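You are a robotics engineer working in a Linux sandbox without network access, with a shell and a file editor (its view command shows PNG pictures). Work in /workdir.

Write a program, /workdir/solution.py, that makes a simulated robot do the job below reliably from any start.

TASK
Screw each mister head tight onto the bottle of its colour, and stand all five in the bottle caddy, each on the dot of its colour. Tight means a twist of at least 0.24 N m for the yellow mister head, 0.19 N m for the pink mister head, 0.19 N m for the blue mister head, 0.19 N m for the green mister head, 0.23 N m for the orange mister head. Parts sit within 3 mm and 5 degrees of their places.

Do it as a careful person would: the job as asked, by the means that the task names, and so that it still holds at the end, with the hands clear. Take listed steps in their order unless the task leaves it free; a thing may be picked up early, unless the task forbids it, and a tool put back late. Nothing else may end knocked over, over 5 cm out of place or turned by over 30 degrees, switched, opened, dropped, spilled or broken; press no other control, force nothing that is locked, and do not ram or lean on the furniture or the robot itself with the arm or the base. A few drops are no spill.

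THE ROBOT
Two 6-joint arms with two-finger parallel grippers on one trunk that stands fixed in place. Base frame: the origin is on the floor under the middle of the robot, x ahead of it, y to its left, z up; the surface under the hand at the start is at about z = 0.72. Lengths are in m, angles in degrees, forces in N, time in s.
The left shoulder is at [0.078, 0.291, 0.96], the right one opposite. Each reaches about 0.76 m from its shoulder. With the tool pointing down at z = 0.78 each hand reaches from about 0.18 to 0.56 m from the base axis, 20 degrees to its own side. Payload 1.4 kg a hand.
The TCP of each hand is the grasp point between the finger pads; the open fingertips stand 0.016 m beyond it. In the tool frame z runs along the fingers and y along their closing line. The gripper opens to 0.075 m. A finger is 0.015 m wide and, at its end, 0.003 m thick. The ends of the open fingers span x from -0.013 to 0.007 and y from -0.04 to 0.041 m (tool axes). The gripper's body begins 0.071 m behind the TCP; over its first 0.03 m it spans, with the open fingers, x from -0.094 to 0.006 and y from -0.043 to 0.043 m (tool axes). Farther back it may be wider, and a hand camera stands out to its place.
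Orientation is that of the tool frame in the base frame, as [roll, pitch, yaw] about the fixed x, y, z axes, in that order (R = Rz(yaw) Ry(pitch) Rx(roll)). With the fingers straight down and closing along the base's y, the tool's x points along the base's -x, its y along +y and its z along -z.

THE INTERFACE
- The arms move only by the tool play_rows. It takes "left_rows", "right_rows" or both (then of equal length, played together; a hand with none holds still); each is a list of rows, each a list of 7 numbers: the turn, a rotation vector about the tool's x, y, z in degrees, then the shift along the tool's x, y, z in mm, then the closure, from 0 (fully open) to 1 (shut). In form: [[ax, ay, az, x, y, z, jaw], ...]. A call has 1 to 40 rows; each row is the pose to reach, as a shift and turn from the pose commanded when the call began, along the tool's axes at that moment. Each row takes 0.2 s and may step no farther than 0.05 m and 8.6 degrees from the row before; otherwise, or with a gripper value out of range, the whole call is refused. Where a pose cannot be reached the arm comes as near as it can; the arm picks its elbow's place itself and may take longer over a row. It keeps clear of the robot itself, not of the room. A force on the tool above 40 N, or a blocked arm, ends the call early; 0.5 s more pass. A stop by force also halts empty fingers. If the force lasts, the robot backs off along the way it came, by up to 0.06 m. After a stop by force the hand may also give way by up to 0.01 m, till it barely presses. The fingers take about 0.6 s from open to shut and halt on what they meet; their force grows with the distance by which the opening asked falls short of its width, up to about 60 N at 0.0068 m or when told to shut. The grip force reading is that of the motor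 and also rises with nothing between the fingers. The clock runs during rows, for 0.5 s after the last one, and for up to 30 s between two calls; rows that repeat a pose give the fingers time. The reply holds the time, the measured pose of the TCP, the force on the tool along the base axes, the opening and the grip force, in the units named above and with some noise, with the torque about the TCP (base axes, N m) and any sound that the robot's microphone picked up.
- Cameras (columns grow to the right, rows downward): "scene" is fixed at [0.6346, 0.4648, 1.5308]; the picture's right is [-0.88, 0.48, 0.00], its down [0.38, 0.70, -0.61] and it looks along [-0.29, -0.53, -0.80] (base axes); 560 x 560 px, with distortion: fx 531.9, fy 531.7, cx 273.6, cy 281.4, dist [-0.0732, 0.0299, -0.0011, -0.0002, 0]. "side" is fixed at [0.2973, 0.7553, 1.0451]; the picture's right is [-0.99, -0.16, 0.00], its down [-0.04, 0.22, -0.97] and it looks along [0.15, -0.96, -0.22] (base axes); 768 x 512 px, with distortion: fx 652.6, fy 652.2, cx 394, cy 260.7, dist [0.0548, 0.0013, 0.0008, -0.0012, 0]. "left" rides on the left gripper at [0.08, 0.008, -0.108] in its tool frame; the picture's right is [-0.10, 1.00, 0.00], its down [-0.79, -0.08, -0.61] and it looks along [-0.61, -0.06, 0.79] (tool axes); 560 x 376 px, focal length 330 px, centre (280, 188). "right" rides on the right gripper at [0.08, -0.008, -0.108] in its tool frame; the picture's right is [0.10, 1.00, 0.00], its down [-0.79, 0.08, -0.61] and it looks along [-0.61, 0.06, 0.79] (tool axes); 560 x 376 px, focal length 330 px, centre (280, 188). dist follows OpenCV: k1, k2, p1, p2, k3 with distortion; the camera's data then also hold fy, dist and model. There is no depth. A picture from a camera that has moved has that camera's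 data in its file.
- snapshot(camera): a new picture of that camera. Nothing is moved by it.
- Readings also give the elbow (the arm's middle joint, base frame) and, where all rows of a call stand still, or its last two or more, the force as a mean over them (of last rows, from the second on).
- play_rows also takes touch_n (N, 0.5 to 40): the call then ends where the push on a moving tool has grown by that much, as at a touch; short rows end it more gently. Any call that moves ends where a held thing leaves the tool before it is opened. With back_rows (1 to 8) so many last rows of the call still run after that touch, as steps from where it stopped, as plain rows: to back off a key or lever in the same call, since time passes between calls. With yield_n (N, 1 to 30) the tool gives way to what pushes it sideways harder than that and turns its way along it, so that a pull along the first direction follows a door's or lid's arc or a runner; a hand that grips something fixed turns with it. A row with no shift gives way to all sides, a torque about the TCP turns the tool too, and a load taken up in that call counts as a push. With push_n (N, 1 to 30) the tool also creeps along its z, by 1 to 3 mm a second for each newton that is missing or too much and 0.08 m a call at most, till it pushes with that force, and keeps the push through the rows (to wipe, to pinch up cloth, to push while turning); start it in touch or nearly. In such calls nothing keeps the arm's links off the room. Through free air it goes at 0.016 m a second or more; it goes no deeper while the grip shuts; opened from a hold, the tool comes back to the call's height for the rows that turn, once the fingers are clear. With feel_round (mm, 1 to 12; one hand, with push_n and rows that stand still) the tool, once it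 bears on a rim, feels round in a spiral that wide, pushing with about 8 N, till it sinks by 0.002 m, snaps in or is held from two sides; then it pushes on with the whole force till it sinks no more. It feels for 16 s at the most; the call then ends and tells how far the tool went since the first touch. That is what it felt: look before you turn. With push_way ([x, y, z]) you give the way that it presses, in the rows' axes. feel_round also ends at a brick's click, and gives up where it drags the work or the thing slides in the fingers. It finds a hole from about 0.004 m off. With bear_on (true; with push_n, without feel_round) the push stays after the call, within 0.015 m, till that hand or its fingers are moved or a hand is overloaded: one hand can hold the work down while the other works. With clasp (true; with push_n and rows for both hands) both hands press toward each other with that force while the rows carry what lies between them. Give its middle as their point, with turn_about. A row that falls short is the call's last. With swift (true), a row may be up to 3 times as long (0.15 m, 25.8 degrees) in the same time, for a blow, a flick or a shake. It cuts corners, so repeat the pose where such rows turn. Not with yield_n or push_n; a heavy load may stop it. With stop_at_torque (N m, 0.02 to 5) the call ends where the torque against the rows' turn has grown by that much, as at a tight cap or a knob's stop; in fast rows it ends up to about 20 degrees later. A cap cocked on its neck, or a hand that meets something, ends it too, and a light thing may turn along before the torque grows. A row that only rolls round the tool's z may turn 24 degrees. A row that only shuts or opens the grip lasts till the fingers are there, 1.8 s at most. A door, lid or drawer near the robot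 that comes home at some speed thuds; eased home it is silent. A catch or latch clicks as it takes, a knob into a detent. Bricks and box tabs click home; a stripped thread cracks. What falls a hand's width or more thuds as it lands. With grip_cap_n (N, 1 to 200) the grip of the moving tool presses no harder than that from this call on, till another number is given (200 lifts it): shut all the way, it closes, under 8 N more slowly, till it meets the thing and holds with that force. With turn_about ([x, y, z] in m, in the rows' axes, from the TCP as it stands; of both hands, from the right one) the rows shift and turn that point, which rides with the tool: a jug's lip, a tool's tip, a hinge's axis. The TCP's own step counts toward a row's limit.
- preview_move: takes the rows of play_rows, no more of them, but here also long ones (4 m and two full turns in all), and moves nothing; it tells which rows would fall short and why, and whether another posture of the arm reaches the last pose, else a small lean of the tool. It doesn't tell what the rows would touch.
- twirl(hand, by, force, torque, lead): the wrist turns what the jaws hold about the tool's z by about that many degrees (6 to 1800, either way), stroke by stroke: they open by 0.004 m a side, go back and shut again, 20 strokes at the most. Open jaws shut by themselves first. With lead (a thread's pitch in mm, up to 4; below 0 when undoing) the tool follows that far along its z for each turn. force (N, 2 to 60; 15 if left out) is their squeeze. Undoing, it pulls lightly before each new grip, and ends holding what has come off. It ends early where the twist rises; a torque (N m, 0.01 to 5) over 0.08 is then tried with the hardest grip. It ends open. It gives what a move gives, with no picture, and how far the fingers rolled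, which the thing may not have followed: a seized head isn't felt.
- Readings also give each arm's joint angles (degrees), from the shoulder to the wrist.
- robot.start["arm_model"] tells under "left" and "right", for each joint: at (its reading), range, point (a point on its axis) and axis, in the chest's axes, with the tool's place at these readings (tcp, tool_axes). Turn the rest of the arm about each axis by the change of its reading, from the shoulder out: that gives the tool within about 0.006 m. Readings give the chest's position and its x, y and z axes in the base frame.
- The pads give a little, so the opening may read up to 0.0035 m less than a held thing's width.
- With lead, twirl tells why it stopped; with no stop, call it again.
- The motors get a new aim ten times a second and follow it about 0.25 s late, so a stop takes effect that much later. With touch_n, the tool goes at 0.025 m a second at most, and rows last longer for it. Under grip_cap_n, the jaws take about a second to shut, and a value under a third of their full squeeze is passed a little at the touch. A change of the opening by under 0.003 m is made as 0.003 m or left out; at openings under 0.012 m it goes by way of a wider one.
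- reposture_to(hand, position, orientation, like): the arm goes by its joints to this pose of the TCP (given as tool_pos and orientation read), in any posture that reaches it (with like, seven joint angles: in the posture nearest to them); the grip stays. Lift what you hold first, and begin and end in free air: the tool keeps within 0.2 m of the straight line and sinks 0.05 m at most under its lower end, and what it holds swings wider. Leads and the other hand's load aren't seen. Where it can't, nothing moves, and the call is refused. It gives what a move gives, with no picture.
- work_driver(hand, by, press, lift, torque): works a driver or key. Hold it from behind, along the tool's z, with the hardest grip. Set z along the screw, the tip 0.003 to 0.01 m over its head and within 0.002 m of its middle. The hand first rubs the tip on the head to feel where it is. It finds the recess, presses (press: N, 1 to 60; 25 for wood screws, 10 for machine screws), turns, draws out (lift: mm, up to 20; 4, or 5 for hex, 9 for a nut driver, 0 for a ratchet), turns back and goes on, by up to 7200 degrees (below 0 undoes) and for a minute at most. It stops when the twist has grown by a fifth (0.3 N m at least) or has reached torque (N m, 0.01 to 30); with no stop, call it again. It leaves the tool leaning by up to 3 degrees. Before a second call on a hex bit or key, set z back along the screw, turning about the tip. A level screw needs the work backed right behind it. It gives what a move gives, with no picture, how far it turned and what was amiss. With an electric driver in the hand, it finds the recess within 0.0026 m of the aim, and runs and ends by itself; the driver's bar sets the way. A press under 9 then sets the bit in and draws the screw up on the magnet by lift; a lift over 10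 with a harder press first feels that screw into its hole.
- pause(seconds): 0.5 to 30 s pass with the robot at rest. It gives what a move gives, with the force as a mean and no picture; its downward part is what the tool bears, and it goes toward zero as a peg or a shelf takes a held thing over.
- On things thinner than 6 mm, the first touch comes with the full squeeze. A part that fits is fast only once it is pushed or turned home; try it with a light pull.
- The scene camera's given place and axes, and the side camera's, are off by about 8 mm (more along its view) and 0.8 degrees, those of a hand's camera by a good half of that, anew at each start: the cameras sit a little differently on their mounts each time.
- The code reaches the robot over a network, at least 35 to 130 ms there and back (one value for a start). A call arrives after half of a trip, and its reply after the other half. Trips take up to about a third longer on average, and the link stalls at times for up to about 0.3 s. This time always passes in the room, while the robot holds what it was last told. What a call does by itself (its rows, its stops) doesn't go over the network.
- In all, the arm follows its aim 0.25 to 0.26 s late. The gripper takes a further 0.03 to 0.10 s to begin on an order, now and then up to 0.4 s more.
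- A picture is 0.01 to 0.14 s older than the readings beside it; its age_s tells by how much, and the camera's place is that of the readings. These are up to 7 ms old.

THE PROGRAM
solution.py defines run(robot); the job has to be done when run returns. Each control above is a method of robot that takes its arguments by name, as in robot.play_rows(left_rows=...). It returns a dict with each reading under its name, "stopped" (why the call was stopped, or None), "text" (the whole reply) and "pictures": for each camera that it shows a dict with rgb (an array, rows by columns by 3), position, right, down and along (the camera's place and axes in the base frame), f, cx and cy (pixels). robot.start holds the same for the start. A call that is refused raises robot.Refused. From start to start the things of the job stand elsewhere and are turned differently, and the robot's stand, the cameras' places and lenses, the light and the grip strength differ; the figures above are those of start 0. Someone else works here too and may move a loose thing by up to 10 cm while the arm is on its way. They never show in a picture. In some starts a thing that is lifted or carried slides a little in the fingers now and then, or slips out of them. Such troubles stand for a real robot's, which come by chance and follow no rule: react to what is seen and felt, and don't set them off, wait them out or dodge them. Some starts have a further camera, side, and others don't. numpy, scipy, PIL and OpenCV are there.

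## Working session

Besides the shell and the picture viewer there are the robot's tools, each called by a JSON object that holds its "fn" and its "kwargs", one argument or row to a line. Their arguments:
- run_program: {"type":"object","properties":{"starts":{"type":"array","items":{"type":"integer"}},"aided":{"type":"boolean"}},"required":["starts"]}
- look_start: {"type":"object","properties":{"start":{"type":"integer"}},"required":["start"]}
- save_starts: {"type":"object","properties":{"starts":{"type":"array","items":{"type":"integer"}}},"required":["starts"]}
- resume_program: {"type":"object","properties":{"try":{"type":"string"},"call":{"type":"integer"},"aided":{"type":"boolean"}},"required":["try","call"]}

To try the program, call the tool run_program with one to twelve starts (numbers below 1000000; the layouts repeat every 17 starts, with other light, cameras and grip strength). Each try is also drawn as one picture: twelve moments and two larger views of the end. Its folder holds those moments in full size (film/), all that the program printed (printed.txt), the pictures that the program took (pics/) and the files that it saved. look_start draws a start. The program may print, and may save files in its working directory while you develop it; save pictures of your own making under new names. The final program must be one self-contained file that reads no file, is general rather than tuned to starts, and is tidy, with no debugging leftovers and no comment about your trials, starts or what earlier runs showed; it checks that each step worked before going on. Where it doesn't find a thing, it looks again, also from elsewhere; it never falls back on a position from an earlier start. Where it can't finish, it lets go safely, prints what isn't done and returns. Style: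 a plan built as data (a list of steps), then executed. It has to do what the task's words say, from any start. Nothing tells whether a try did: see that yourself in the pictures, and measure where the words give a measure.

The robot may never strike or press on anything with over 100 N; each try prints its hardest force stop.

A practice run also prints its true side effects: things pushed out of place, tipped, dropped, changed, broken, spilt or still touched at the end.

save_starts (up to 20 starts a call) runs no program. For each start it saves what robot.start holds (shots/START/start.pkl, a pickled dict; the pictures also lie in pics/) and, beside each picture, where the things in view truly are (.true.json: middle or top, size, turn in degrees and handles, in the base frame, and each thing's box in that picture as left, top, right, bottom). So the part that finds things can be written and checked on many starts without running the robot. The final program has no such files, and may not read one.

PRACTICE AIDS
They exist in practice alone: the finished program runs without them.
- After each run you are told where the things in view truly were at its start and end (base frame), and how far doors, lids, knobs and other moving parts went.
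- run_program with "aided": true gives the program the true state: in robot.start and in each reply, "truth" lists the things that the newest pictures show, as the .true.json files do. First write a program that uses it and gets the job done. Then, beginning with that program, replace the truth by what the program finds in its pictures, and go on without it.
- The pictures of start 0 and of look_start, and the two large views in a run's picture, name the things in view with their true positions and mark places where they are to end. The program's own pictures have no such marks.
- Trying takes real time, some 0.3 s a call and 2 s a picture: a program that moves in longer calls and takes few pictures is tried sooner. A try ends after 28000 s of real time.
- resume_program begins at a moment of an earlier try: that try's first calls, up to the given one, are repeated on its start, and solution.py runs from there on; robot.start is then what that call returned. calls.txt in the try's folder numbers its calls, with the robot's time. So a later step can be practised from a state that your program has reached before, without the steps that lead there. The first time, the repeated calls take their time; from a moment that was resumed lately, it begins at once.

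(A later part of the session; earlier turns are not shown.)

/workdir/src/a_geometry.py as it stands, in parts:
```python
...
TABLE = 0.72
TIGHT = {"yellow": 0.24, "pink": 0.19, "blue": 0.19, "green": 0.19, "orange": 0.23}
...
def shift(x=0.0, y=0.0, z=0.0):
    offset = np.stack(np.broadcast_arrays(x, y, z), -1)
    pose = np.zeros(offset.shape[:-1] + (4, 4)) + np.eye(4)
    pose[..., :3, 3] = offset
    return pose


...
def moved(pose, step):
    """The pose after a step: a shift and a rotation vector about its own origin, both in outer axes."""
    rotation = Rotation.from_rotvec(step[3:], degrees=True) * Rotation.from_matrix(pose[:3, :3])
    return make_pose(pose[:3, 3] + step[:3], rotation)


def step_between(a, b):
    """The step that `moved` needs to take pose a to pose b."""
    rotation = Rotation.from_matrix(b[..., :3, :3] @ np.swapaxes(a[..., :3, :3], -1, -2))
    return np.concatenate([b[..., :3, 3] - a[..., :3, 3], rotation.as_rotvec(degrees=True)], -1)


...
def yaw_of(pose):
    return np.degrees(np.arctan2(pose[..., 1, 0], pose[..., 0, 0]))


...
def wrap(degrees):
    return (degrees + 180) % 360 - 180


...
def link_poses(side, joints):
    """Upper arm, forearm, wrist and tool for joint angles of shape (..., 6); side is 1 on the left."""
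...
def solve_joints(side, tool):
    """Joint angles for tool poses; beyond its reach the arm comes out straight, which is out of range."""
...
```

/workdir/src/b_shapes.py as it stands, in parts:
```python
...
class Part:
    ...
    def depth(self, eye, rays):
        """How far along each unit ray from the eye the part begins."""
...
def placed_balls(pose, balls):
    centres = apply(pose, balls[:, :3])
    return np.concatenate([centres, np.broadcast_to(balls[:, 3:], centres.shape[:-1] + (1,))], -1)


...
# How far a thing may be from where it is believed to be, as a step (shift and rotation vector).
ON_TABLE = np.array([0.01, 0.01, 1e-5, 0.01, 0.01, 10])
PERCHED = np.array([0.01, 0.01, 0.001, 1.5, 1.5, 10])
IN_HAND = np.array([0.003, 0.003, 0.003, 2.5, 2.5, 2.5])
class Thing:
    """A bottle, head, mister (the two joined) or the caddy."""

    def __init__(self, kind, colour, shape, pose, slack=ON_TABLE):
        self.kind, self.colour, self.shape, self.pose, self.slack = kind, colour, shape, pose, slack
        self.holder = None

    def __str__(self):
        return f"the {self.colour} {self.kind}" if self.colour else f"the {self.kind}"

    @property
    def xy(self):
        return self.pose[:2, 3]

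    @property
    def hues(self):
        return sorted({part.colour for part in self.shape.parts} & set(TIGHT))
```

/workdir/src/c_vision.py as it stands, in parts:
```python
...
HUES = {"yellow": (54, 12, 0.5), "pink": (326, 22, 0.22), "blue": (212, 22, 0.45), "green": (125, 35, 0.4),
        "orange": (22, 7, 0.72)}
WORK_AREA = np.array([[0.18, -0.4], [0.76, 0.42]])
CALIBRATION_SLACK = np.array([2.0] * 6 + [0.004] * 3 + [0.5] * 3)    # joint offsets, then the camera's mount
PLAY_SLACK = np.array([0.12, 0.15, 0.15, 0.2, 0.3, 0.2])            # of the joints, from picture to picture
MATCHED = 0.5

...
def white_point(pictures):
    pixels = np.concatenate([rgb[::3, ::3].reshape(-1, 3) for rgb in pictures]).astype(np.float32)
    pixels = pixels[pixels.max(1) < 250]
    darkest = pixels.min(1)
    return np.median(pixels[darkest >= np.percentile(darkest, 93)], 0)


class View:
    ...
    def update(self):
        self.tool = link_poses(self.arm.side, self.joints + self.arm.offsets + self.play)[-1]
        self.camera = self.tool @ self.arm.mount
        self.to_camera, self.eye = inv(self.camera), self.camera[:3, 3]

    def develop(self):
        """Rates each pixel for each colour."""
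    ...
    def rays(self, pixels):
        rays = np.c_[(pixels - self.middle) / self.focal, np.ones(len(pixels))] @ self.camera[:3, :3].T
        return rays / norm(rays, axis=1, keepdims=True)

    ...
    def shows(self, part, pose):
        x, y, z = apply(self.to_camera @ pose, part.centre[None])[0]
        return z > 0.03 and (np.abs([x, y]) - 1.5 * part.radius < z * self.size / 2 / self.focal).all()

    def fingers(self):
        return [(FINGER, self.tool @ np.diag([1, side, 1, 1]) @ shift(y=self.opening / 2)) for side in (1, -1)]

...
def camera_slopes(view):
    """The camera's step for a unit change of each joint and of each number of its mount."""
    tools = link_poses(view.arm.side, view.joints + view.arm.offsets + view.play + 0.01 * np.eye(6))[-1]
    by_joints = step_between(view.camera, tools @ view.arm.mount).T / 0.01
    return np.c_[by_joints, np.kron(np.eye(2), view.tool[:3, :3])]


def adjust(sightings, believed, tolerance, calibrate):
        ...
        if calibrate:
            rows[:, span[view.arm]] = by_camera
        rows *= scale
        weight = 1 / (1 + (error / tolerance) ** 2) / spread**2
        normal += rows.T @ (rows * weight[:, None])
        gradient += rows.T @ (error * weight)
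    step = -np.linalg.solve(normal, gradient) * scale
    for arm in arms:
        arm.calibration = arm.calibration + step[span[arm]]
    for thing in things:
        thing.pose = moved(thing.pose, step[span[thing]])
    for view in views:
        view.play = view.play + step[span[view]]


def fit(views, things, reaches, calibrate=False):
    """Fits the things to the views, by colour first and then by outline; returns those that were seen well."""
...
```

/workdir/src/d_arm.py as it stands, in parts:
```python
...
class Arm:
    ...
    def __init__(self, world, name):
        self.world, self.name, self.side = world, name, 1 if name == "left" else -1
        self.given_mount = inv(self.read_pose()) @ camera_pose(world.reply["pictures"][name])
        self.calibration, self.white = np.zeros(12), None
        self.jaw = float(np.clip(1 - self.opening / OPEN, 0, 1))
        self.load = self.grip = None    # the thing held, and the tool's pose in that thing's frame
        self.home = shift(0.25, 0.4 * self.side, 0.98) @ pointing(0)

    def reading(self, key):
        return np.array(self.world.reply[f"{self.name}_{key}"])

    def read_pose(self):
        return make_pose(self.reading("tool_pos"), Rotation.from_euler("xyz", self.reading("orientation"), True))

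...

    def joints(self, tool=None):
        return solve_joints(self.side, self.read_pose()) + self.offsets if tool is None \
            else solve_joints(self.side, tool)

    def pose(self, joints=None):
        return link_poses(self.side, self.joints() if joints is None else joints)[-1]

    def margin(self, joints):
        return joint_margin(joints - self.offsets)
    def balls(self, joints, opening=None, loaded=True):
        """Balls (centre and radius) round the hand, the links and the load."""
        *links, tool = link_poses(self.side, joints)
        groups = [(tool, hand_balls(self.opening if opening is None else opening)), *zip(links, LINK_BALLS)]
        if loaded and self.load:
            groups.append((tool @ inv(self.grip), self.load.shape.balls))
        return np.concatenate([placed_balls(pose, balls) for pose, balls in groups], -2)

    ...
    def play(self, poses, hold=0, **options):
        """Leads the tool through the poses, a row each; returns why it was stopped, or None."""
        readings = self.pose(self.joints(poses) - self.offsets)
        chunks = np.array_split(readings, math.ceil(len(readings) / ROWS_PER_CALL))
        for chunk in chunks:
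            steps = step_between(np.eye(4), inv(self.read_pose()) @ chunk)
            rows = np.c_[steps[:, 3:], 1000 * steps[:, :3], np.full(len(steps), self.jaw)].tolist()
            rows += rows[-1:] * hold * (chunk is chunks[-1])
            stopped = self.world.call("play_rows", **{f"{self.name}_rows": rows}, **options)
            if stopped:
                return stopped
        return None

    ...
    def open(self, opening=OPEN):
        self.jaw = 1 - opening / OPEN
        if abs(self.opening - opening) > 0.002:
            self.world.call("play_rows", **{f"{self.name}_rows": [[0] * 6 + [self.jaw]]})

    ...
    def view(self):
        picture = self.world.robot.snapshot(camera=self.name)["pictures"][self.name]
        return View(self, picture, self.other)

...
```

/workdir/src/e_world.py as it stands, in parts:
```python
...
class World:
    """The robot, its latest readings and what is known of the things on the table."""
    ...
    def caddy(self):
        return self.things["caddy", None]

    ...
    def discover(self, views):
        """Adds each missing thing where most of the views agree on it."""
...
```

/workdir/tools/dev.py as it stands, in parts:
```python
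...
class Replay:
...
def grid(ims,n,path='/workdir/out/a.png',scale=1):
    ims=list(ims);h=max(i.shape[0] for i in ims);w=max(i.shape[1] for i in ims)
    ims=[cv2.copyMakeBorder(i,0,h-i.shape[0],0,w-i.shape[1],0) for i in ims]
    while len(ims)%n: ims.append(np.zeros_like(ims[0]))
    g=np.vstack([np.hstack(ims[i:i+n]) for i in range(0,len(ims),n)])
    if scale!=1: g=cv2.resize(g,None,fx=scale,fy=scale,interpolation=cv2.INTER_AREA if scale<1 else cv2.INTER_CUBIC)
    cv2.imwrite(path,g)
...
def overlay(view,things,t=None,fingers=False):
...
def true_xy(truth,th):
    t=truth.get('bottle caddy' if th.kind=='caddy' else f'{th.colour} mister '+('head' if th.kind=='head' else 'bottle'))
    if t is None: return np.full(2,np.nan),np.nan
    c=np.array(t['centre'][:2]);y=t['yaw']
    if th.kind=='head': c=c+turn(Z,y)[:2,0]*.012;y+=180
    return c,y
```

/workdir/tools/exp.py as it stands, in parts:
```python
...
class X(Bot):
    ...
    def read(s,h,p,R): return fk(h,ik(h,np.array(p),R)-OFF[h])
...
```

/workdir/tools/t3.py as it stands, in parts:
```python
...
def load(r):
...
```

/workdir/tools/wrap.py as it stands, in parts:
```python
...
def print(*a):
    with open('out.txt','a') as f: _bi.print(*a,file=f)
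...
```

```bash
cd /workdir; python - <<'E'
import re
def sub(f,a,b):
    s=open(f).read();assert s.count(a)==1,(f,a,s.count(a));open(f,'w').write(s.replace(a,b))
c='src/c_vision.py';d='src/d_arm.py';b='src/b_shapes.py'
sub(c,'''CALIBRATION_SLACK = np.array([2.0] * 6 + [0.004] * 3 + [0.5] * 3)    # joint offsets, then the camera's mount
PLAY_SLACK = np.array([0.12, 0.15, 0.15, 0.2, 0.3, 0.2])            # of the joints, from picture to picture
''','''CALIBRATION_SLACK = np.array([0.7, 0.7, 0.7, 3, 3, 3,                 # joint offsets,
                              0.004, 0.003, 0.005, 0.4, 0.4, 0.4,     # the camera's mount,
                              0.012, 0.004, 0.004, 0.5, 0.5, 0.1])    # the shoulder's seat
PLAY_SLACK = np.array([0.12, 0.12, 0.12, 0.15, 0.28, 0.15])           # of the joints, from picture to picture
''')
sub(c,"self.tool = link_poses(self.arm.side, self.joints + self.arm.offsets + self.play)[-1]","self.tool = self.arm.pose(self.joints + self.arm.offsets + self.play)")
sub(c,'''    """The camera's step for a unit change of each joint and of each number of its mount."""
    tools = link_poses(view.arm.side, view.joints + view.arm.offsets + view.play + 0.01 * np.eye(6))[-1]
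    by_joints = step_between(view.camera, tools @ view.arm.mount).T / 0.01
    return np.c_[by_joints, np.kron(np.eye(2), view.tool[:3, :3])]
''','''    """The camera's step for a unit change of each number of its arm's calibration."""
    tools = view.arm.pose(view.joints + view.arm.offsets + view.play + 0.01 * np.eye(6))
    by_joints = step_between(view.camera, tools @ view.arm.mount).T / 0.01
    by_seat = np.eye(6)
    by_seat[:3, 3:] = np.radians(np.cross(np.eye(3), view.eye - view.arm.shoulder[:3, 3])).T
    return np.c_[by_joints, np.kron(np.eye(2), view.tool[:3, :3]), by_seat]
''')
sub(c,"arm.calibration = arm.calibration + step[span[arm]]","arm.calibrate(arm.calibration + step[span[arm]])")
sub(d,'''        self.calibration, self.white = np.zeros(12), None
''','''        self.shoulder, self.white = shift(0.06, 0.3 * self.side, 0.96), None
        self.calibrate(np.zeros(len(CALIBRATION_SLACK)))
''')
sub(d,'''    def reading(self, key):''','''    def calibrate(self, calibration):
        self.calibration, self.offsets = calibration, calibration[:6]
        self.mount = moved(self.given_mount, calibration[6:12])
        self.seat = moved(self.shoulder, calibration[12:]) @ inv(self.shoulder)

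    def reading(self, key):''')
sub(d,'''    @property
    def offsets(self):
        return self.calibration[:6]

    @property
    def mount(self):
        return moved(self.given_mount, self.calibration[6:])

    def joints(self, tool=None):
        return solve_joints(self.side, self.read_pose()) + self.offsets if tool is None \\
            else solve_joints(self.side, tool)

    def pose(self, joints=None):
        return link_poses(self.side, self.joints() if joints is None else joints)[-1]
''','''    def joints(self, tool=None):
        if tool is None:
            return solve_joints(self.side, self.read_pose()) + self.offsets
        return solve_joints(self.side, inv(self.seat) @ tool)

    def pose(self, joints=None):
        return self.seat @ link_poses(self.side, self.joints() if joints is None else joints)[-1]
''')
sub(d,"placed_balls(pose, balls) for pose, balls in groups","placed_balls(self.seat @ pose, balls) for pose, balls in groups")
sub(d,"readings = self.pose(self.joints(poses) - self.offsets)","readings = link_poses(self.side, self.joints(poses) - self.offsets)[-1]")
sub(b,'''ON_TABLE = np.array([0.01, 0.01, 1e-5, 0.01, 0.01, 10])
PERCHED = np.array([0.01, 0.01, 0.001, 1.5, 1.5, 10])''','''ON_TABLE = np.array([0.04, 0.04, 1e-5, 0.01, 0.01, 10])
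PERCHED = np.array([0.04, 0.04, 0.001, 1.5, 1.5, 10])''')
E
cat > tools/t2.py <<'E'
exec(open('/workdir/tools/dev.py').read())
def scan(r):
    rb=Replay(r);w=World(rb);views=[]
    for arm in w.arms:
        views+=w.scan(arm);arm.white=white_point([v.rgb for v in views if v.arm is arm])
    for v in views: v.develop()
    return rb,w,views
def survey(r):
    t0=time.time();rb,w,views=scan(r)
    t1=time.time();w.discover(views);t2=time.time()
    e0={k:(th.xy-true_xy(rb.truth,th)[0])*1000 for k,th in w.things.items()}
    seen=fit(views,list(w.things.values()),(60,24,8),calibrate=True);t3=time.time()
    print(r,'time %.1f %.1f %.1f'%(t1-t0,t2-t1,t3-t2),'found',len(w.things),'seen',len(seen),'first err',[int(norm(e)) for e in e0.values()])
    E=np.array([(th.xy-true_xy(rb.truth,th)[0])*1000 for th in w.things.values()]);m=np.median(E,0)
    print('    err',norm(E-m,axis=1).round(1),'mean',m.round(1),'yaw',[int(wrap(yaw_of(th.pose)-true_xy(rb.truth,th)[1])) for th in w.things.values() if th.kind!='bottle'])
    for a in w.arms: print('    ',a.name,(a.calibration*([1]*6+([1000]*3+[1]*3)*2)).round(1),a.white.round())
    return w,views
if __name__=='__main__':
    for r in sys.argv[1:] or sorted(os.listdir('/workdir/runs'))[10:20]: w,views=survey(r)
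    grid([overlay(v,w.things.values(),i,True) for i,v in enumerate(views)],4,scale=.75)
E
(timeout 250 python tools/t2.py 012_start108 > out/1.txt 2>&1 &) ; timeout 250 python -m cProfile -s tottime tools/t2.py 012_start109 | head -30; cat out/1.txt
```

```text
012_start109 time 1.3 56.7 7.9 found 10 seen 10 first err [12, 35, 32, 13, 16, 34, 6, 19, 24, 11]
    err [0.8 2.4 2.9 2.2 1.7 2.6 0.8 1.8 2.2 1.1] mean [-4.6 -4. ] yaw [0, -1, 0, 0, 0, 90]
     left [ 0.2  0.6  0.3  1.  -0.4  2.5  0.9  2.  -4.8 -0.1  0.1 -0.1  4.   0.6 -2.   0.2 -0.7 -0. ] [210. 207. 199.]
     right [ 0.4 -0.1  0.3  0.8  2.2 -2.4 -0.8  1.7  5.3  0.1 -0.4 -0.1 -1.6  0.5 -2.2 -0.4 -0.3  0. ] [204. 186. 168.]
         4419444 function calls (4402239 primitive calls) in 68.094 seconds

   Ordered by: internal time

   ncalls  tottime  percall  cumtime  percall filename:lineno(function)
    26355   39.528    0.001   39.528    0.001 {matchTemplate}
     5456    3.113    0.001   54.129    0.010 c_vision.py:105(match)
    15813    2.621    0.000    2.621    0.000 {warpAffine}
    85930    1.765    0.000    1.765    0.000 {method 'reduce' of 'numpy.ufunc' objects}
   166319    1.689    0.000    2.215    0.000 a_geometry.py:71(apply)
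    26355    1.031    0.000   40.847    0.002 c_vision.py:128(overlap)
    86059    0.920    0.000    0.920    0.000 {built-in method numpy.array}
    55122    0.864    0.000    1.476    0.000 c_vision.py:55(project)
    32948    0.769    0.000    1.296    0.000 c_vision.py:67(shows)
     8207    0.570    0.000    0.932    0.000 _linalg.py:557(inv)
    37717    0.537    0.000    3.392    0.000 c_vision.py:74(paint)
   118812    0.490    0.000    0.490    0.000 {method 'astype' of 'numpy.ndarray' objects}
    40254    0.440    0.000    0.440    0.000 {convexHull}
    44333    0.434    0.000    0.439    0.000 _methods.py:98(_clip)
    37717    0.408    0.000    0.408    0.000 {fillConvexPoly}
    10758    0.396    0.000    0.497    0.000 a_geometry.py:38(turn)
     5421    0.373    0.000    0.373    0.000 {dilate}
    11771    0.312    0.000    1.260    0.000 a_geometry.py:46(shift)
     2537    0.297    0.000    0.955    0.000 c_vision.py:208(part_outline)
    12003    0.295    0.000    0.328    0.000 shape_base.py:380(stack)
     8960    0.287    0.000    0.665    0.000 _methods.py:117(_mean)
```

```bash
cd /workdir; sleep 5; cat out/1.txt
```

```text
012_start108 time 1.4 62.5 7.3 found 11 seen 11 first err [16, 32, 14, 26, 14, 17, 17, 28, 13, 34, 18]
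    err [0.5 0.8 1.6 1.5 0.4 0.1 0.7 1.3 1.2 0.3 0.4] mean [1.5 2.8] yaw [0, 0, 0, 0, 0, 0]
     left [  0.1   0.7  -0.3  -3.4   0.8   0.7  -0.5   0.3   5.1  -0.1   0.2  -0.  -15.2   1.2  -1.3   0.1  -0.7  -0. ] [215. 207. 188.]
     right [-0.  -0.1  0.2  2.3 -0.2  1.1 -9.   0.6  7.9 -0.5 -0.5  0.  12.3  0.3 -3.6 -0.5 -0.3 -0. ] [168. 165. 153.]
```

View /workdir/out/a.png

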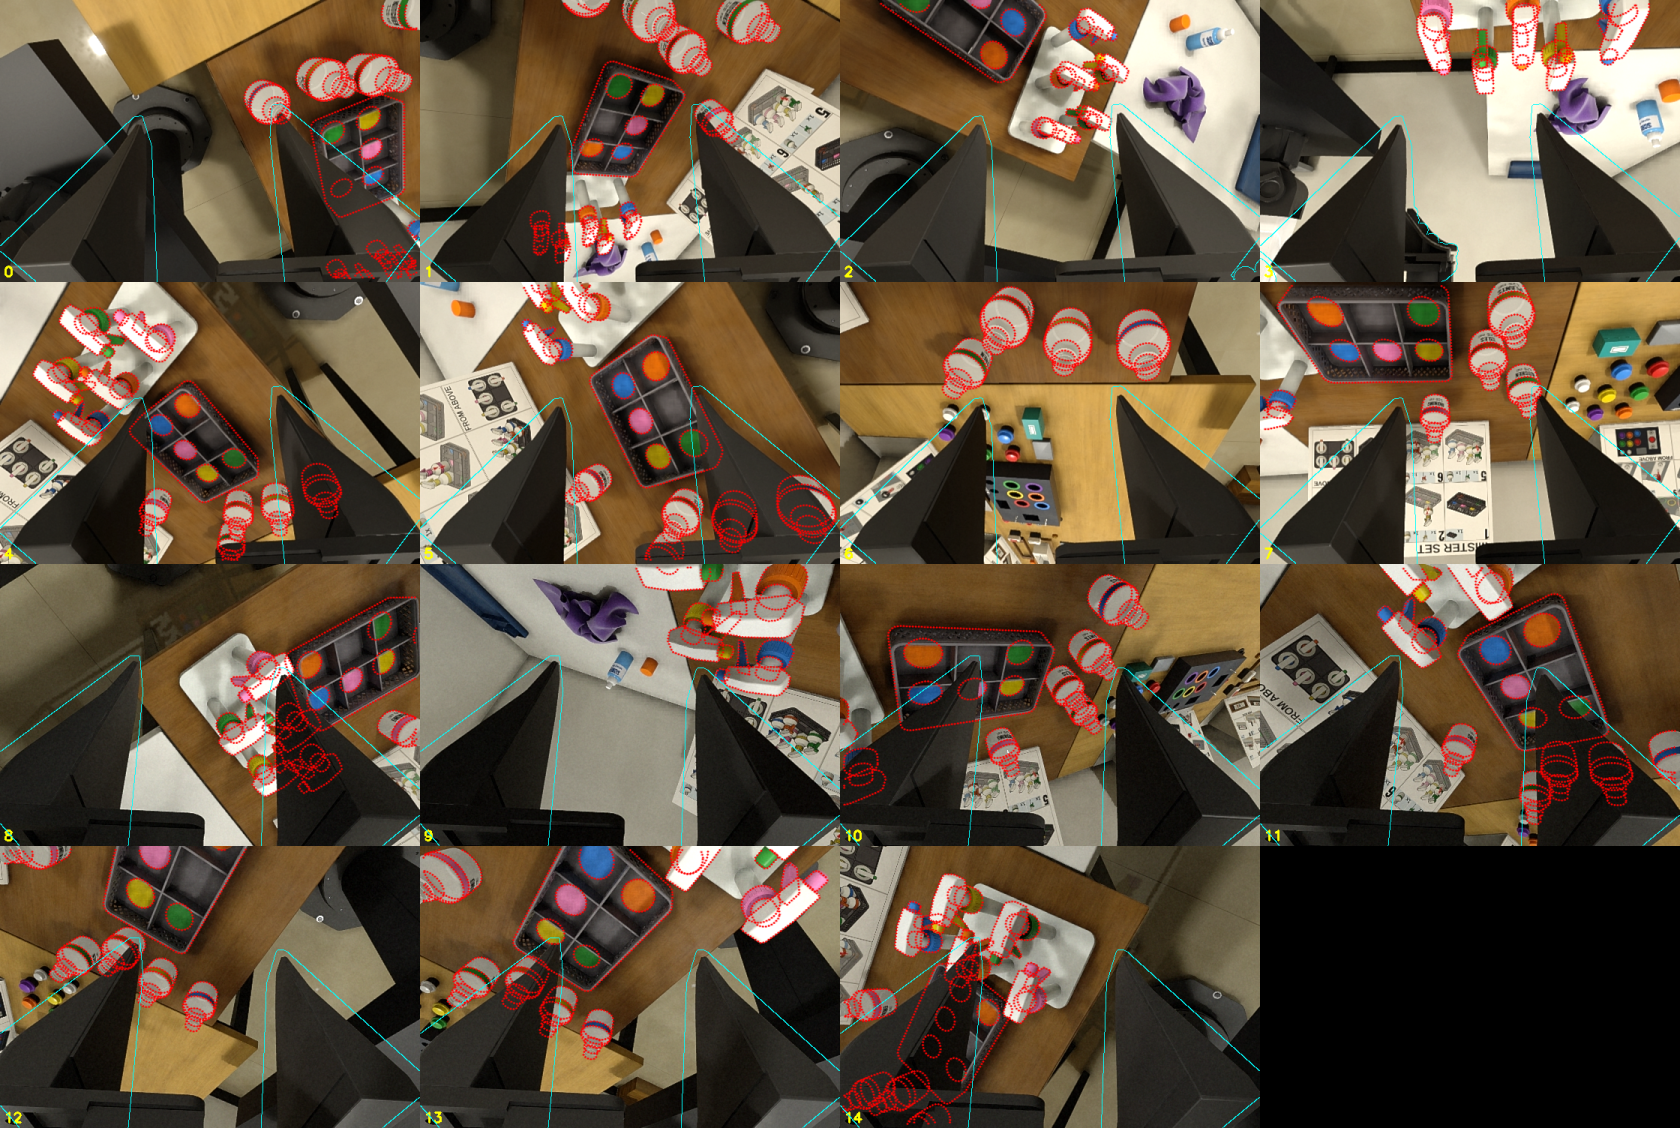

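```bash
cd /workdir; cat > tools/t7.py <<'E'
__name__='x'
exec(open('/workdir/tools/t3.py').read())
S={}
for r in sys.argv[1:]:
    rb,w,views=load(r);T=list(w.things.values())
    seen=fit(views,T,(60,24,8),calibrate=True)
    E=np.array([(th.xy-true_xy(rb.truth,th)[0])*1000 for th in T]);m=np.median(E,0)
    print(r,len(seen),norm(E-m,axis=1).round(1),m.round(1))
    D={}
    for v in views:
        parts=[(p,th.pose,th) for th in T for p in th.shape.parts if v.shows(p,th.pose)]+[(p,q,None) for p,q in v.fingers()]
        yy,xx=np.mgrid[0:330:2,0:560:2];px=np.c_[xx.ravel(),yy.ravel()].astype(float);rays=v.rays(px)
        dep=np.array([p.depth((inv(q)@v.camera)[:3,3],rays@q[:3,:3]) for p,q,_ in parts]+[np.full(len(rays),9.)]);first=dep.argmin(0).reshape(xx.shape)
        im=v.image[0:330:2,0:560:2]
        for k,(p,q,th) in enumerate(parts):
            if p.colour in TIGHT:
                m=cv2.erode((first==k).astype(np.uint8),np.ones((3,3)))>0
                D.setdefault((p.colour,th.kind),[]).append(im[m])
        g=(v.eye+rays*((TABLE-v.eye[2])/np.minimum(rays[:,2],-.01))[:,None]).reshape(*xx.shape,3);x0=w.caddy.xy[0]
        m=(cv2.erode((first==len(parts)).astype(np.uint8),np.ones((9,9)))>0)&(g[...,0]>x0-.15)&(g[...,0]<x0+.15)&(g[...,1]>-.04)&(g[...,1]<.27)
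        D.setdefault(('wood',''),[]).append(im[m])
    S[r]={k:np.vstack(x) for k,x in D.items()}
    pickle.dump(S[r],open(f'/workdir/out/col_{r}.pkl','wb'))
E
(timeout 500 python tools/t7.py 012_start10{3,4,5,6,7} > out/1.txt 2>&1 &) ; timeout 500 python tools/t7.py 012_start1{08,09,10,11,12}; sleep 8; cat out/1.txt
python - <<'E'
import pickle,glob,cv2,numpy as np
np.set_printoptions(linewidth=200,suppress=True)
for key in [('wood',''),('orange','head'),('orange','bottle'),('orange','caddy')]:
    print(key)
    for f in sorted(glob.glob('/workdir/out/col_*.pkl')):
        h=cv2.cvtColor(pickle.load(open(f,'rb'))[key][None].astype(np.float32),cv2.COLOR_RGB2HSV)[0]
        print('  ',f[-7:-4],*[np.percentile(h[:,i],[10,50,90]).round(r) for i,r in enumerate((0,2,2))])
E
```

```text
012_start108 11 [0.3 1.3 1.8 1.6 1.1 0.8 1.3 1.8 1.3 0.6 1. ] [2.2 0.6]
012_start109 10 [0.  1.4 3.4 1.8 2.  1.8 1.4 1.  2.7 5.1 1.6] [-3.3 -3.9]
012_start110 11 [0.5 0.6 0.9 0.1 0.3 1.2 0.3 0.4 0.9 0.8 0.3] [1.5 2.2]
012_start111 11 [0.3 2.2 3.  2.2 2.4 2.8 2.  2.1 2.8 2.4 2.1] [-8.  -5.1]
012_start112 11 [0.3 1.8 2.9 1.8 1.  1.8 2.  2.  2.2 1.  1.3] [ 3.8 -2.6]
012_start103 11 [0.5 1.  1.3 0.2 0.2 0.9 0.3 0.7 1.9 0.7 0.6] [-1.8  2.4]
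012_start104 11 [0.5 0.1 1.4 0.8 0.4 0.3 0.3 0.7 1.3 0.5 0.6] [-0.5  4. ]
012_start105 11 [0.2 1.4 3.  1.6 1.2 1.7 2.  1.6 2.8 0.9 1.7] [ 3.9 -1.7]
012_start106 11 [0.5 1.2 1.3 0.5 0.5 1.4 0.3 1.6 1.7 0.9 1. ] [5.5 4.2]
012_start107 11 [0.3 1.5 1.8 1.5 0.1 0.4 0.6 1.6 1.2 0.7 0.3] [ 6.1 -1.3]
('wood', '')
   103 [29. 33. 34.] [0.58 0.64 0.71] [0.34 0.46 0.57]
   104 [31. 33. 34.] [0.53 0.65 0.72] [0.33 0.44 0.55]
   105 [31. 33. 35.] [0.59 0.67 0.74] [0.36 0.47 0.58]
   106 [27. 31. 34.] [0.54 0.65 0.73] [0.28 0.43 0.54]
   107 [31. 33. 34.] [0.5  0.61 0.68] [0.4  0.53 0.67]
   108 [29. 32. 34.] [0.57 0.66 0.72] [0.33 0.48 0.61]
   109 [30. 32. 34.] [0.5  0.6  0.67] [0.36 0.51 0.6 ]
   110 [29. 32. 34.] [0.5  0.67 0.77] [0.31 0.47 0.61]
   111 [29. 32. 34.] [0.59 0.69 0.77] [0.34 0.45 0.58]
   112 [28. 32. 34.] [0.53 0.66 0.74] [0.27 0.42 0.55]
('orange', 'head')
   103 [20. 25. 27.] [0.85 0.92 0.96] [0.5  0.74 0.94]
   104 [21. 26. 28.] [0.79 0.91 0.96] [0.51 0.76 0.93]
   105 [21. 25. 27.] [0.86 0.92 0.97] [0.54 0.67 0.83]
   106 [22. 25. 28.] [0.8  0.9  0.95] [0.59 0.78 1.04]
   107 [23. 27. 31.] [0.78 0.89 0.95] [0.51 0.86 1.07]
   108 [22. 25. 27.] [0.85 0.93 0.97] [0.59 0.78 0.96]
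   109 [22. 26. 28.] [0.75 0.88 0.93] [0.58 0.86 1.05]
   110 [24. 27. 28.] [0.87 0.93 0.97] [0.59 0.86 0.97]
   111 [23. 26. 30.] [0.84 0.93 0.96] [0.67 0.86 1.14]
   112 [20. 25. 27.] [0.85 0.92 0.96] [0.42 0.74 0.96]
('orange', 'bottle')
   103 [14. 18. 21.] [0.89 0.97 0.99] [0.3  0.42 0.55]
   104 [15. 19. 22.] [0.85 0.93 0.96] [0.29 0.48 0.59]
   105 [16. 22. 25.] [0.94 0.97 0.99] [0.32 0.57 0.74]
   106 [16. 18. 20.] [0.93 0.96 0.97] [0.33 0.42 0.53]
   107 [16. 20. 23.] [0.94 0.96 0.98] [0.34 0.44 0.6 ]
   108 [16. 19. 20.] [0.88 0.95 0.98] [0.36 0.46 0.55]
   109 [12. 15. 19.] [0.13 0.32 0.7 ] [0.43 0.55 0.63]
   110 [17. 20. 22.] [0.91 0.95 0.98] [0.39 0.53 0.62]
   111 [14. 19. 20.] [0.9  0.95 0.98] [0.33 0.53 0.59]
   112 [15. 16. 18.] [0.83 0.88 0.98] [0.34 0.39 0.49]
('orange', 'caddy')
   103 [26. 27. 28.] [0.84 0.93 0.95] [0.77 0.89 0.96]
   104 [23. 26. 28.] [0.78 0.89 0.94] [0.72 0.85 0.93]
   105 [26. 29. 29.] [0.79 0.94 0.96] [0.88 0.95 1.03]
   106 [20. 25. 26.] [0.78 0.89 0.93] [0.6  0.82 0.89]
   107 [23. 27. 29.] [0.66 0.83 0.9 ] [0.8  0.95 1.07]
   108 [25. 27. 28.] [0.83 0.93 0.95] [0.74 0.9  1.03]
   109 [24. 26. 28.] [0.79 0.87 0.92] [0.79 0.92 0.99]
   110 [23. 28. 29.] [0.62 0.93 0.95] [0.8  0.93 1.02]
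   111 [24. 27. 27.] [0.85 0.92 0.96] [0.8  0.9  0.96]
   112 [22. 26. 27.] [0.81 0.9  0.93] [0.71 0.82 0.9 ]
```

```bash
cd /workdir; cat > /tmp/a.py <<'E'
__name__='x'
exec(open('/workdir/tools/t2.py').read())
ims=[]
for r,idx in(('012_start109',(0,1,6,7,12,13)),('012_start112',(0,1,6,7,12,13))):
    rb,w,views=scan(r)
    print([ (i,[t['centre'] for t in x[2].get('truth') or [] if t['name']=='orange mister bottle']) for i,x in enumerate(rb.rec) if x[0]=='snapshot'])
    for i in idx: v=views[i];ims+=[bgr(v.rgb,i)[:260],cv2.cvtColor((v.maps['orange']*255).astype(np.uint8),cv2.COLOR_GRAY2BGR)[:260]]
grid(ims,4,scale=.75)
E
timeout 100 python /tmp/a.py
```

```text
[(2, [[0.414, 0.208, 0.766]]), (4, [[0.414, 0.208, 0.766]]), (6, [[0.414, 0.208, 0.766]]), (8, [[0.414, 0.208, 0.766]]), (10, [[0.414, 0.208, 0.766]]), (12, [[0.414, 0.208, 0.766]]), (14, [[0.414, 0.208, 0.766]]), (16, [[0.414, 0.208, 0.766]]), (19, [[0.414, 0.208, 0.766]]), (21, [[0.414, 0.208, 0.766]]), (23, [[0.414, 0.208, 0.766]]), (25, [[0.414, 0.208, 0.766]]), (27, [[0.414, 0.208, 0.766]]), (29, [[0.414, 0.208, 0.766]]), (31, [[0.414, 0.208, 0.766]])]
[(2, [[0.443, 0.221, 0.766]]), (4, [[0.443, 0.221, 0.766]]), (6, [[0.443, 0.221, 0.766]]), (8, [[0.443, 0.221, 0.766]]), (10, [[0.443, 0.221, 0.766]]), (12, [[0.443, 0.221, 0.766]]), (14, [[0.443, 0.221, 0.766]]), (16, [[0.443, 0.221, 0.766]]), (19, [[0.443, 0.221, 0.766]]), (21, [[0.443, 0.221, 0.766]]), (23, [[0.443, 0.221, 0.766]]), (25, [[0.443, 0.221, 0.766]]), (27, [[0.443, 0.221, 0.766]]), (29, [[0.443, 0.221, 0.766]]), (31, [[0.443, 0.221, 0.766]])]
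```

View /workdir/out/a.png

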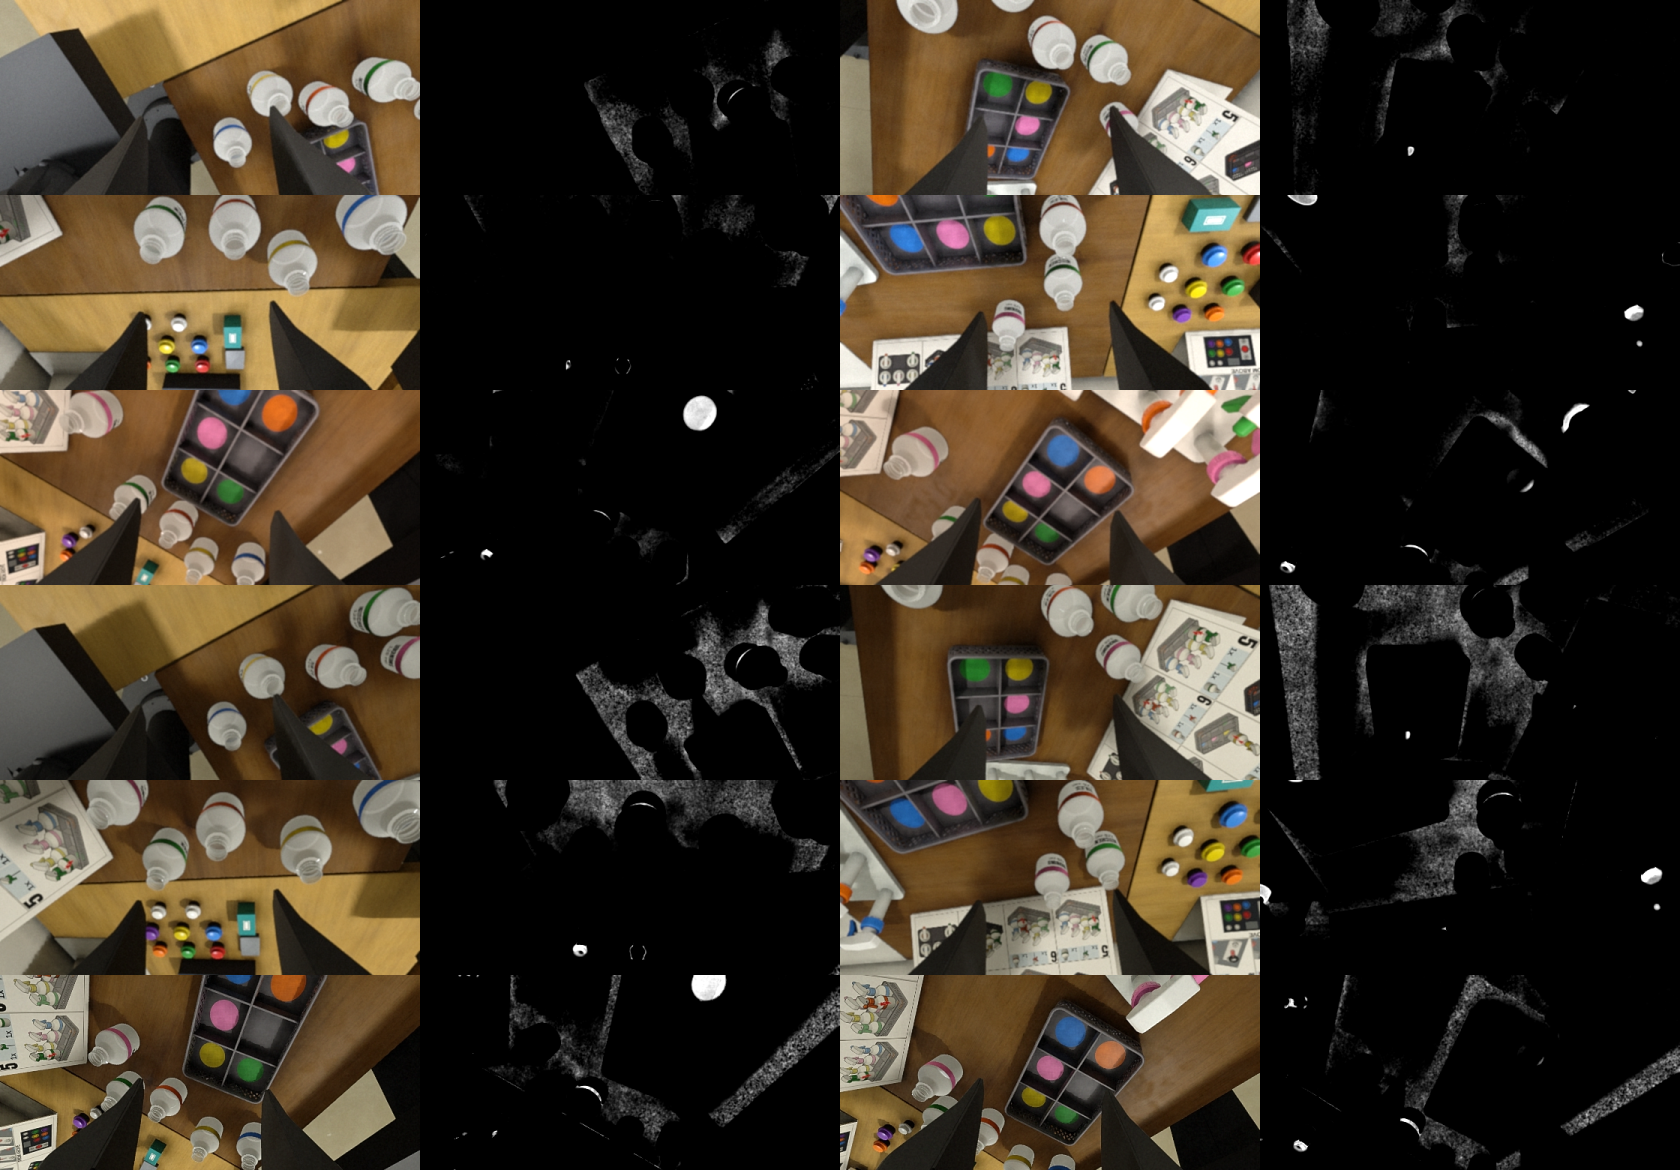

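```bash
cd /workdir; cat > tools/t8.py <<'E'
__name__='x'
exec(open('/workdir/tools/t3.py').read())
for r in sys.argv[1:]:
    rb,w,views=load(r);T=list(w.things.values())
    P0=np.array([th.xy for th in T])
    seen=fit(views,T,(60,24,8),calibrate=True)
    m=np.median(np.array([th.xy for th in T])-P0,0)
    for th in T:
        if th not in seen: th.pose=shift(*m)@th.pose
    X=[];L=[]
    for v in views:
        parts=[(p,th.pose,th) for th in T for p in th.shape.parts if v.shows(p,th.pose)]+[(p,q,None) for p,q in v.fingers()]
        yy,xx=np.mgrid[0:300:2,0:560:2];px=np.c_[xx.ravel(),yy.ravel()].astype(float);rays=v.rays(px)
        dep=np.array([p.depth((inv(q)@v.camera)[:3,3],rays@q[:3,:3]) for p,q,_ in parts]+[np.full(len(rays),9.)]);first=dep.argmin(0)
        names=np.array([f'{p.colour} {th.kind}' if th else 'finger' for p,q,th in parts]+['back'])
        g=(v.eye+rays*((TABLE-v.eye[2])/np.minimum(rays[:,2],-.01))[:,None]);ok=(g[:,0]>.18)&(g[:,0]<.76)&(abs(g[:,1])<.36)|(first<len(parts))
        lab=names[first];ok&=(lab!='finger')&((lab!='back')|(np.random.rand(len(lab))<.25))
        X.append(v.image[0:300:2,0:560:2].reshape(-1,3)[ok]);L.append(lab[ok])
    pickle.dump((np.vstack(X),np.concatenate(L)),open(f'/workdir/out/col_{r}.pkl','wb'))
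E
(timeout 500 python tools/t8.py 012_start10{3,4,5,6,7} > out/1.txt 2>&1 &) ; timeout 500 python tools/t8.py 012_start1{08,09,10,11,12}; sleep 10; cat out/1.txt
cat > /tmp/b.py <<'E'
exec(open('/workdir/tools/dev.py').read())
D=[pickle.load(open(f,'rb')) for f in sorted(glob.glob('/workdir/out/col_*.pkl'))]
X=np.vstack([d[0] for d in D]);L=np.concatenate([d[1] for d in D])
H=cv2.cvtColor(X[None].astype(np.float32),cv2.COLOR_RGB2HSV)[0]
def hist(m,lo,hi):
    h=np.histogram2d(1-H[m,1],wrap(H[m,0]-50)+50,bins=(50,90),range=((0,1),(-20,70)))[0] if hi else np.histogram2d(1.2-H[m,2],wrap(H[m,0]-50)+50,bins=(50,90),range=((0,1.2),(-20,70)))[0]
    return np.clip(np.sqrt(h/np.percentile(h[h>0],99)),0,1)
ims=[]
for hi in(1,0):
  for c in('orange','yellow'):
    for kind in('bottle','head','caddy'):
        neg=~np.char.startswith(L,c)&(H[:,1]>.3)
        im=np.dstack([hist(neg,0,hi),hist(neg,0,hi)*.6+hist(L==f'{c} {kind}',0,hi)*.3,hist(L==f'{c} {kind}',0,hi)]);im=cv2.resize((im*255).astype(np.uint8),None,fx=5,fy=5,interpolation=0)
        im[:,::50]=90;im[::25]=90;cv2.putText(im,f'{c} {kind} '+('sat' if hi else 'val'),(5,15),0,.5,(255,255,255),1);ims.append(im)
grid(ims,3)
for c in TIGHT:
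    for kind in('bottle','head','caddy'):
        m=(L==f'{c} {kind}');print(c,kind,*[np.percentile(a,[10,25,50,75,90]).round(2) for a in(wrap(H[m,0]-HUES[c][0])+HUES[c][0],H[m,1],H[m,2])])
E
timeout 200 python /tmp/b.py
```

```text
Traceback (most recent call last):
  File "/workdir/tools/t8.py", line 4, in <module>
    rb,w,views=load(r);T=list(w.things.values())
               ~~~~^^^
  File "<string>", line 5, in load
  File "/workdir/src/e_world.py", line 55, in scan
    arm.other.park()
    ~~~~~~~~~~~~~~^^
  File "/workdir/src/d_arm.py", line 151, in park
    if norm(step_between(self.pose(), self.home) / ([0.02] * 3 + [8] * 3)) > 1:
                         ~~~~~~~~~^^
  File "/workdir/src/d_arm.py", line 52, in pose
    return self.seat @ link_poses(self.side, self.joints() if joints is None else joints)[-1]
                       ~~~~~~~~~~^^^^^^^^^^^^^^^^^^^^^^^^^^^^^^^^^^^^^^^^^^^^^^^^^^^^^^^^
  File "/workdir/src/a_geometry.py", line 102, in link_poses
    hand = wrist @ shift(z=-0.074) @ turn(X, side * (q[4] - 90)) @ turn(Z, side * q[5])
                                     ~~~~^^^^^^^^^^^^^^^^^^^^^^^
  File "/workdir/src/a_geometry.py", line 39, in turn
    angle, i, j = np.radians(degrees), (axis + 1) % 3, (axis + 2) % 3
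                                        ~~~~~^~~
TypeError: can only concatenate list (not "int") to listTraceback (most recent call last):
  File "/workdir/tools/t8.py", line 4, in <module>
    rb,w,views=load(r);T=list(w.things.values())
               ~~~~^^^
  File "<string>", line 5, in load
  File "/workdir/src/e_world.py", line 55, in scan
    arm.other.park()
    ~~~~~~~~~~~~~~^^
  File "/workdir/src/d_arm.py", line 151, in park
    if norm(step_between(self.pose(), self.home) / ([0.02] * 3 + [8] * 3)) > 1:
                         ~~~~~~~~~^^
  File "/workdir/src/d_arm.py", line 52, in pose
    return self.seat @ link_poses(self.side, self.joints() if joints is None else joints)[-1]
                       ~~~~~~~~~~^^^^^^^^^^^^^^^^^^^^^^^^^^^^^^^^^^^^^^^^^^^^^^^^^^^^^^^^
  File "/workdir/src/a_geometry.py", line 102, in link_poses
    hand = wrist @ shift(z=-0.074) @ turn(X, side * (q[4] - 90)) @ turn(Z, side * q[5])
                                     ~~~~^^^^^^^^^^^^^^^^^^^^^^^
  File "/workdir/src/a_geometry.py", line 39, in turn
    angle, i, j = np.radians(degrees), (axis + 1) % 3, (axis + 2) % 3
                                        ~~~~~^~~
TypeError: can only concatenate list (not "int") to list
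Traceback (most recent call last):
  File "/tmp/b.py", line 3, in <module>
    X=np.vstack([d[0] for d in D]);L=np.concatenate([d[1] for d in D])
                 ~^^^
KeyError: 0
```

View /workdir/out/a.png

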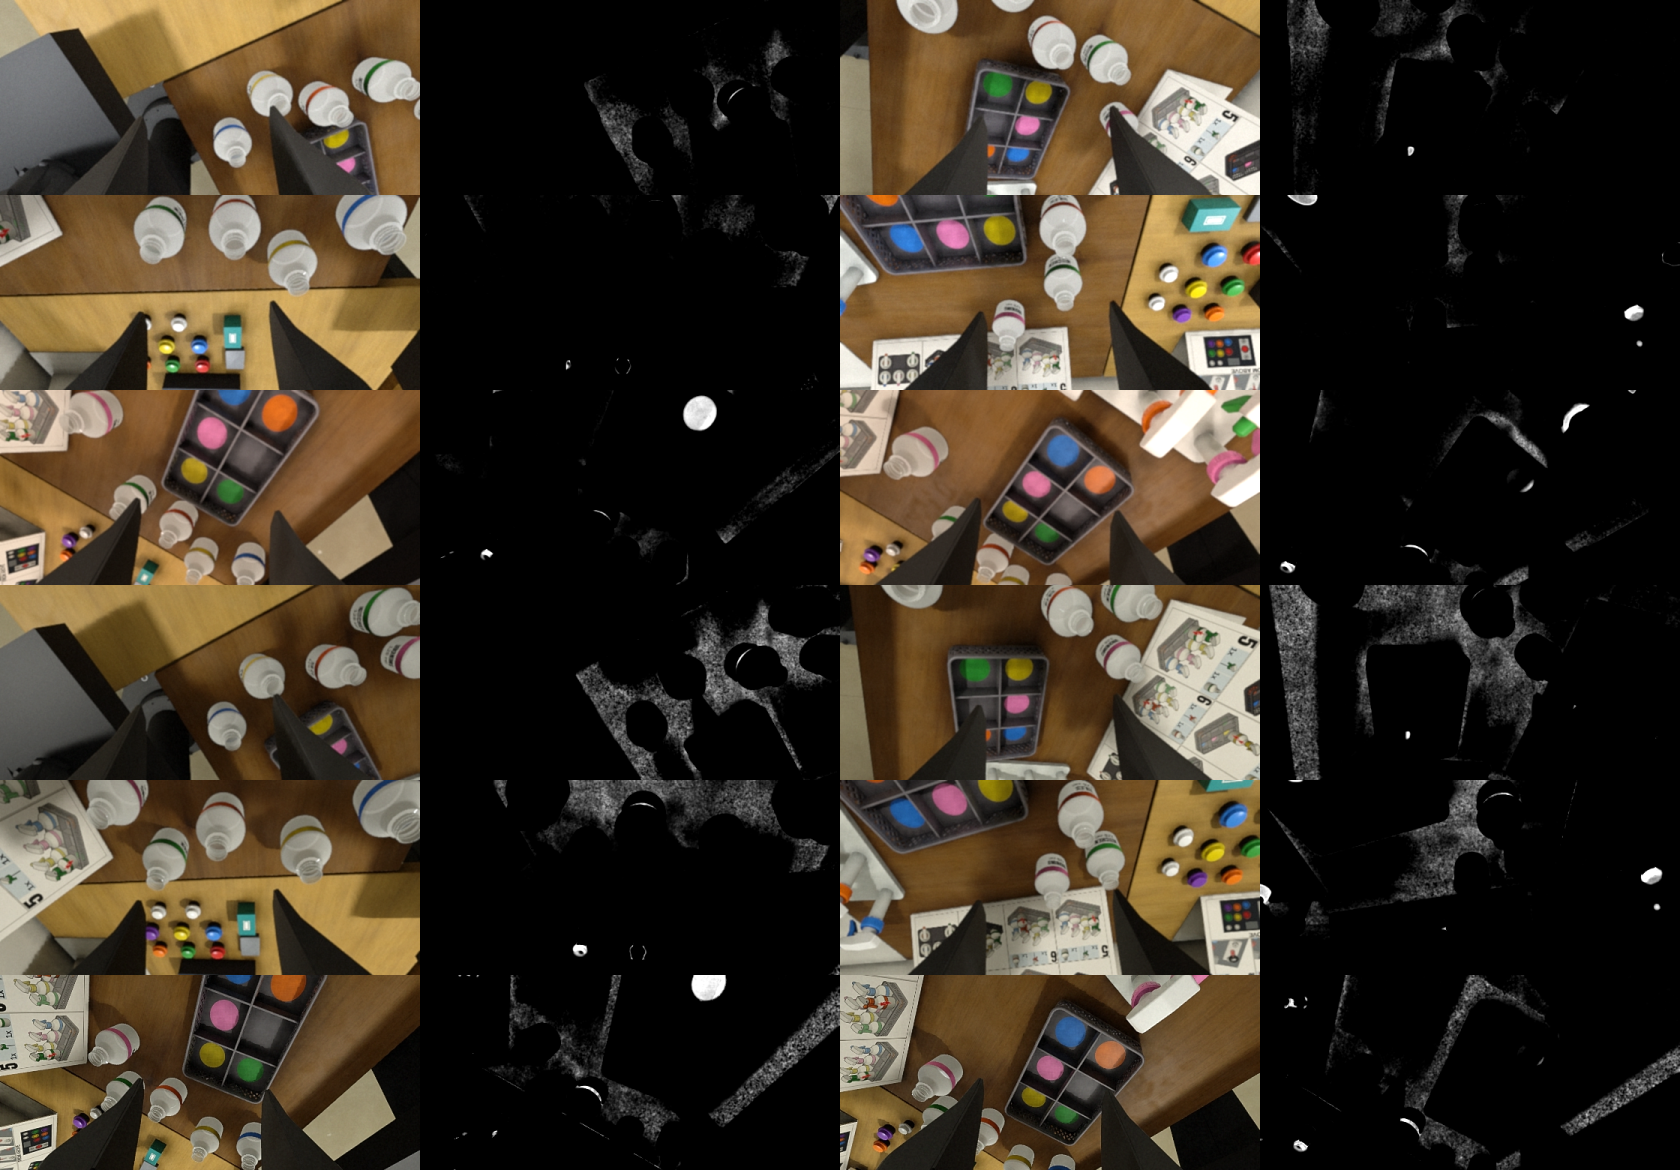

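```bash
cd /workdir; sed -i 's/\bX\b/XX/g' tools/t8.py /tmp/b.py; (timeout 500 python tools/t8.py 012_start10{3,4,5,6,7} > out/1.txt 2>&1 &) ; timeout 500 python tools/t8.py 012_start1{08,09,10,11,12}; sleep 10; cat out/1.txt; timeout 200 python /tmp/b.py
```

```text
yellow bottle [40.97 44.58 47.09 48.76 49.99] [0.33 0.47 0.69 0.88 0.95] [0.36 0.44 0.52 0.59 0.65]
yellow head [46.22 49.18 51.4  52.85 53.95] [0.51 0.72 0.86 0.92 0.95] [0.42 0.52 0.64 0.75 0.92]
yellow caddy [51.43 52.35 53.01 53.49 53.84] [0.72 0.83 0.9  0.94 0.96] [0.49 0.57 0.64 0.71 0.78]
pink bottle [331.05 333.92 336.94 341.04 347.7 ] [0.27 0.35 0.45 0.51 0.55] [0.46 0.54 0.62 0.68 0.74]
pink head [321.75 324.39 327.18 330.51 335.53] [0.29 0.37 0.42 0.46 0.49] [0.57 0.69 0.82 0.94 1.06]
pink caddy [321.17 322.19 323.34 324.46 325.71] [0.38 0.41 0.43 0.45 0.46] [0.67 0.79 0.88 0.95 1.  ]
blue bottle [215.22 216.79 218.74 221.03 227.32] [0.16 0.32 0.55 0.73 0.8 ] [0.34 0.41 0.5  0.57 0.62]
blue head [213.96 214.63 215.92 218.32 221.96] [0.37 0.56 0.7  0.76 0.79] [0.35 0.49 0.63 0.79 0.92]
blue caddy [213.71 214.23 214.89 215.72 216.96] [0.65 0.71 0.75 0.78 0.8 ] [0.68 0.78 0.86 0.91 0.97]
green bottle [ 85.62 101.48 108.8  112.95 115.85] [0.19 0.31 0.54 0.71 0.78] [0.2  0.27 0.35 0.45 0.53]
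green head [106.5  113.42 118.37 121.92 124.68] [0.29 0.47 0.6  0.66 0.7 ] [0.29 0.38 0.49 0.59 0.75]
green caddy [118.55 120.15 122.33 124.35 125.69] [0.51 0.57 0.62 0.66 0.69] [0.34 0.4  0.48 0.55 0.6 ]
orange bottle [13.94 15.84 17.8  19.99 22.26] [0.28 0.44 0.67 0.87 0.94] [0.35 0.42 0.51 0.6  0.67]
orange head [19.51 21.88 24.34 26.38 27.86] [0.5  0.72 0.87 0.92 0.95] [0.49 0.61 0.75 0.87 0.99]
orange caddy [21.64 24.45 26.2  27.34 28.11] [0.66 0.8  0.89 0.93 0.94] [0.67 0.78 0.87 0.93 0.99]
```

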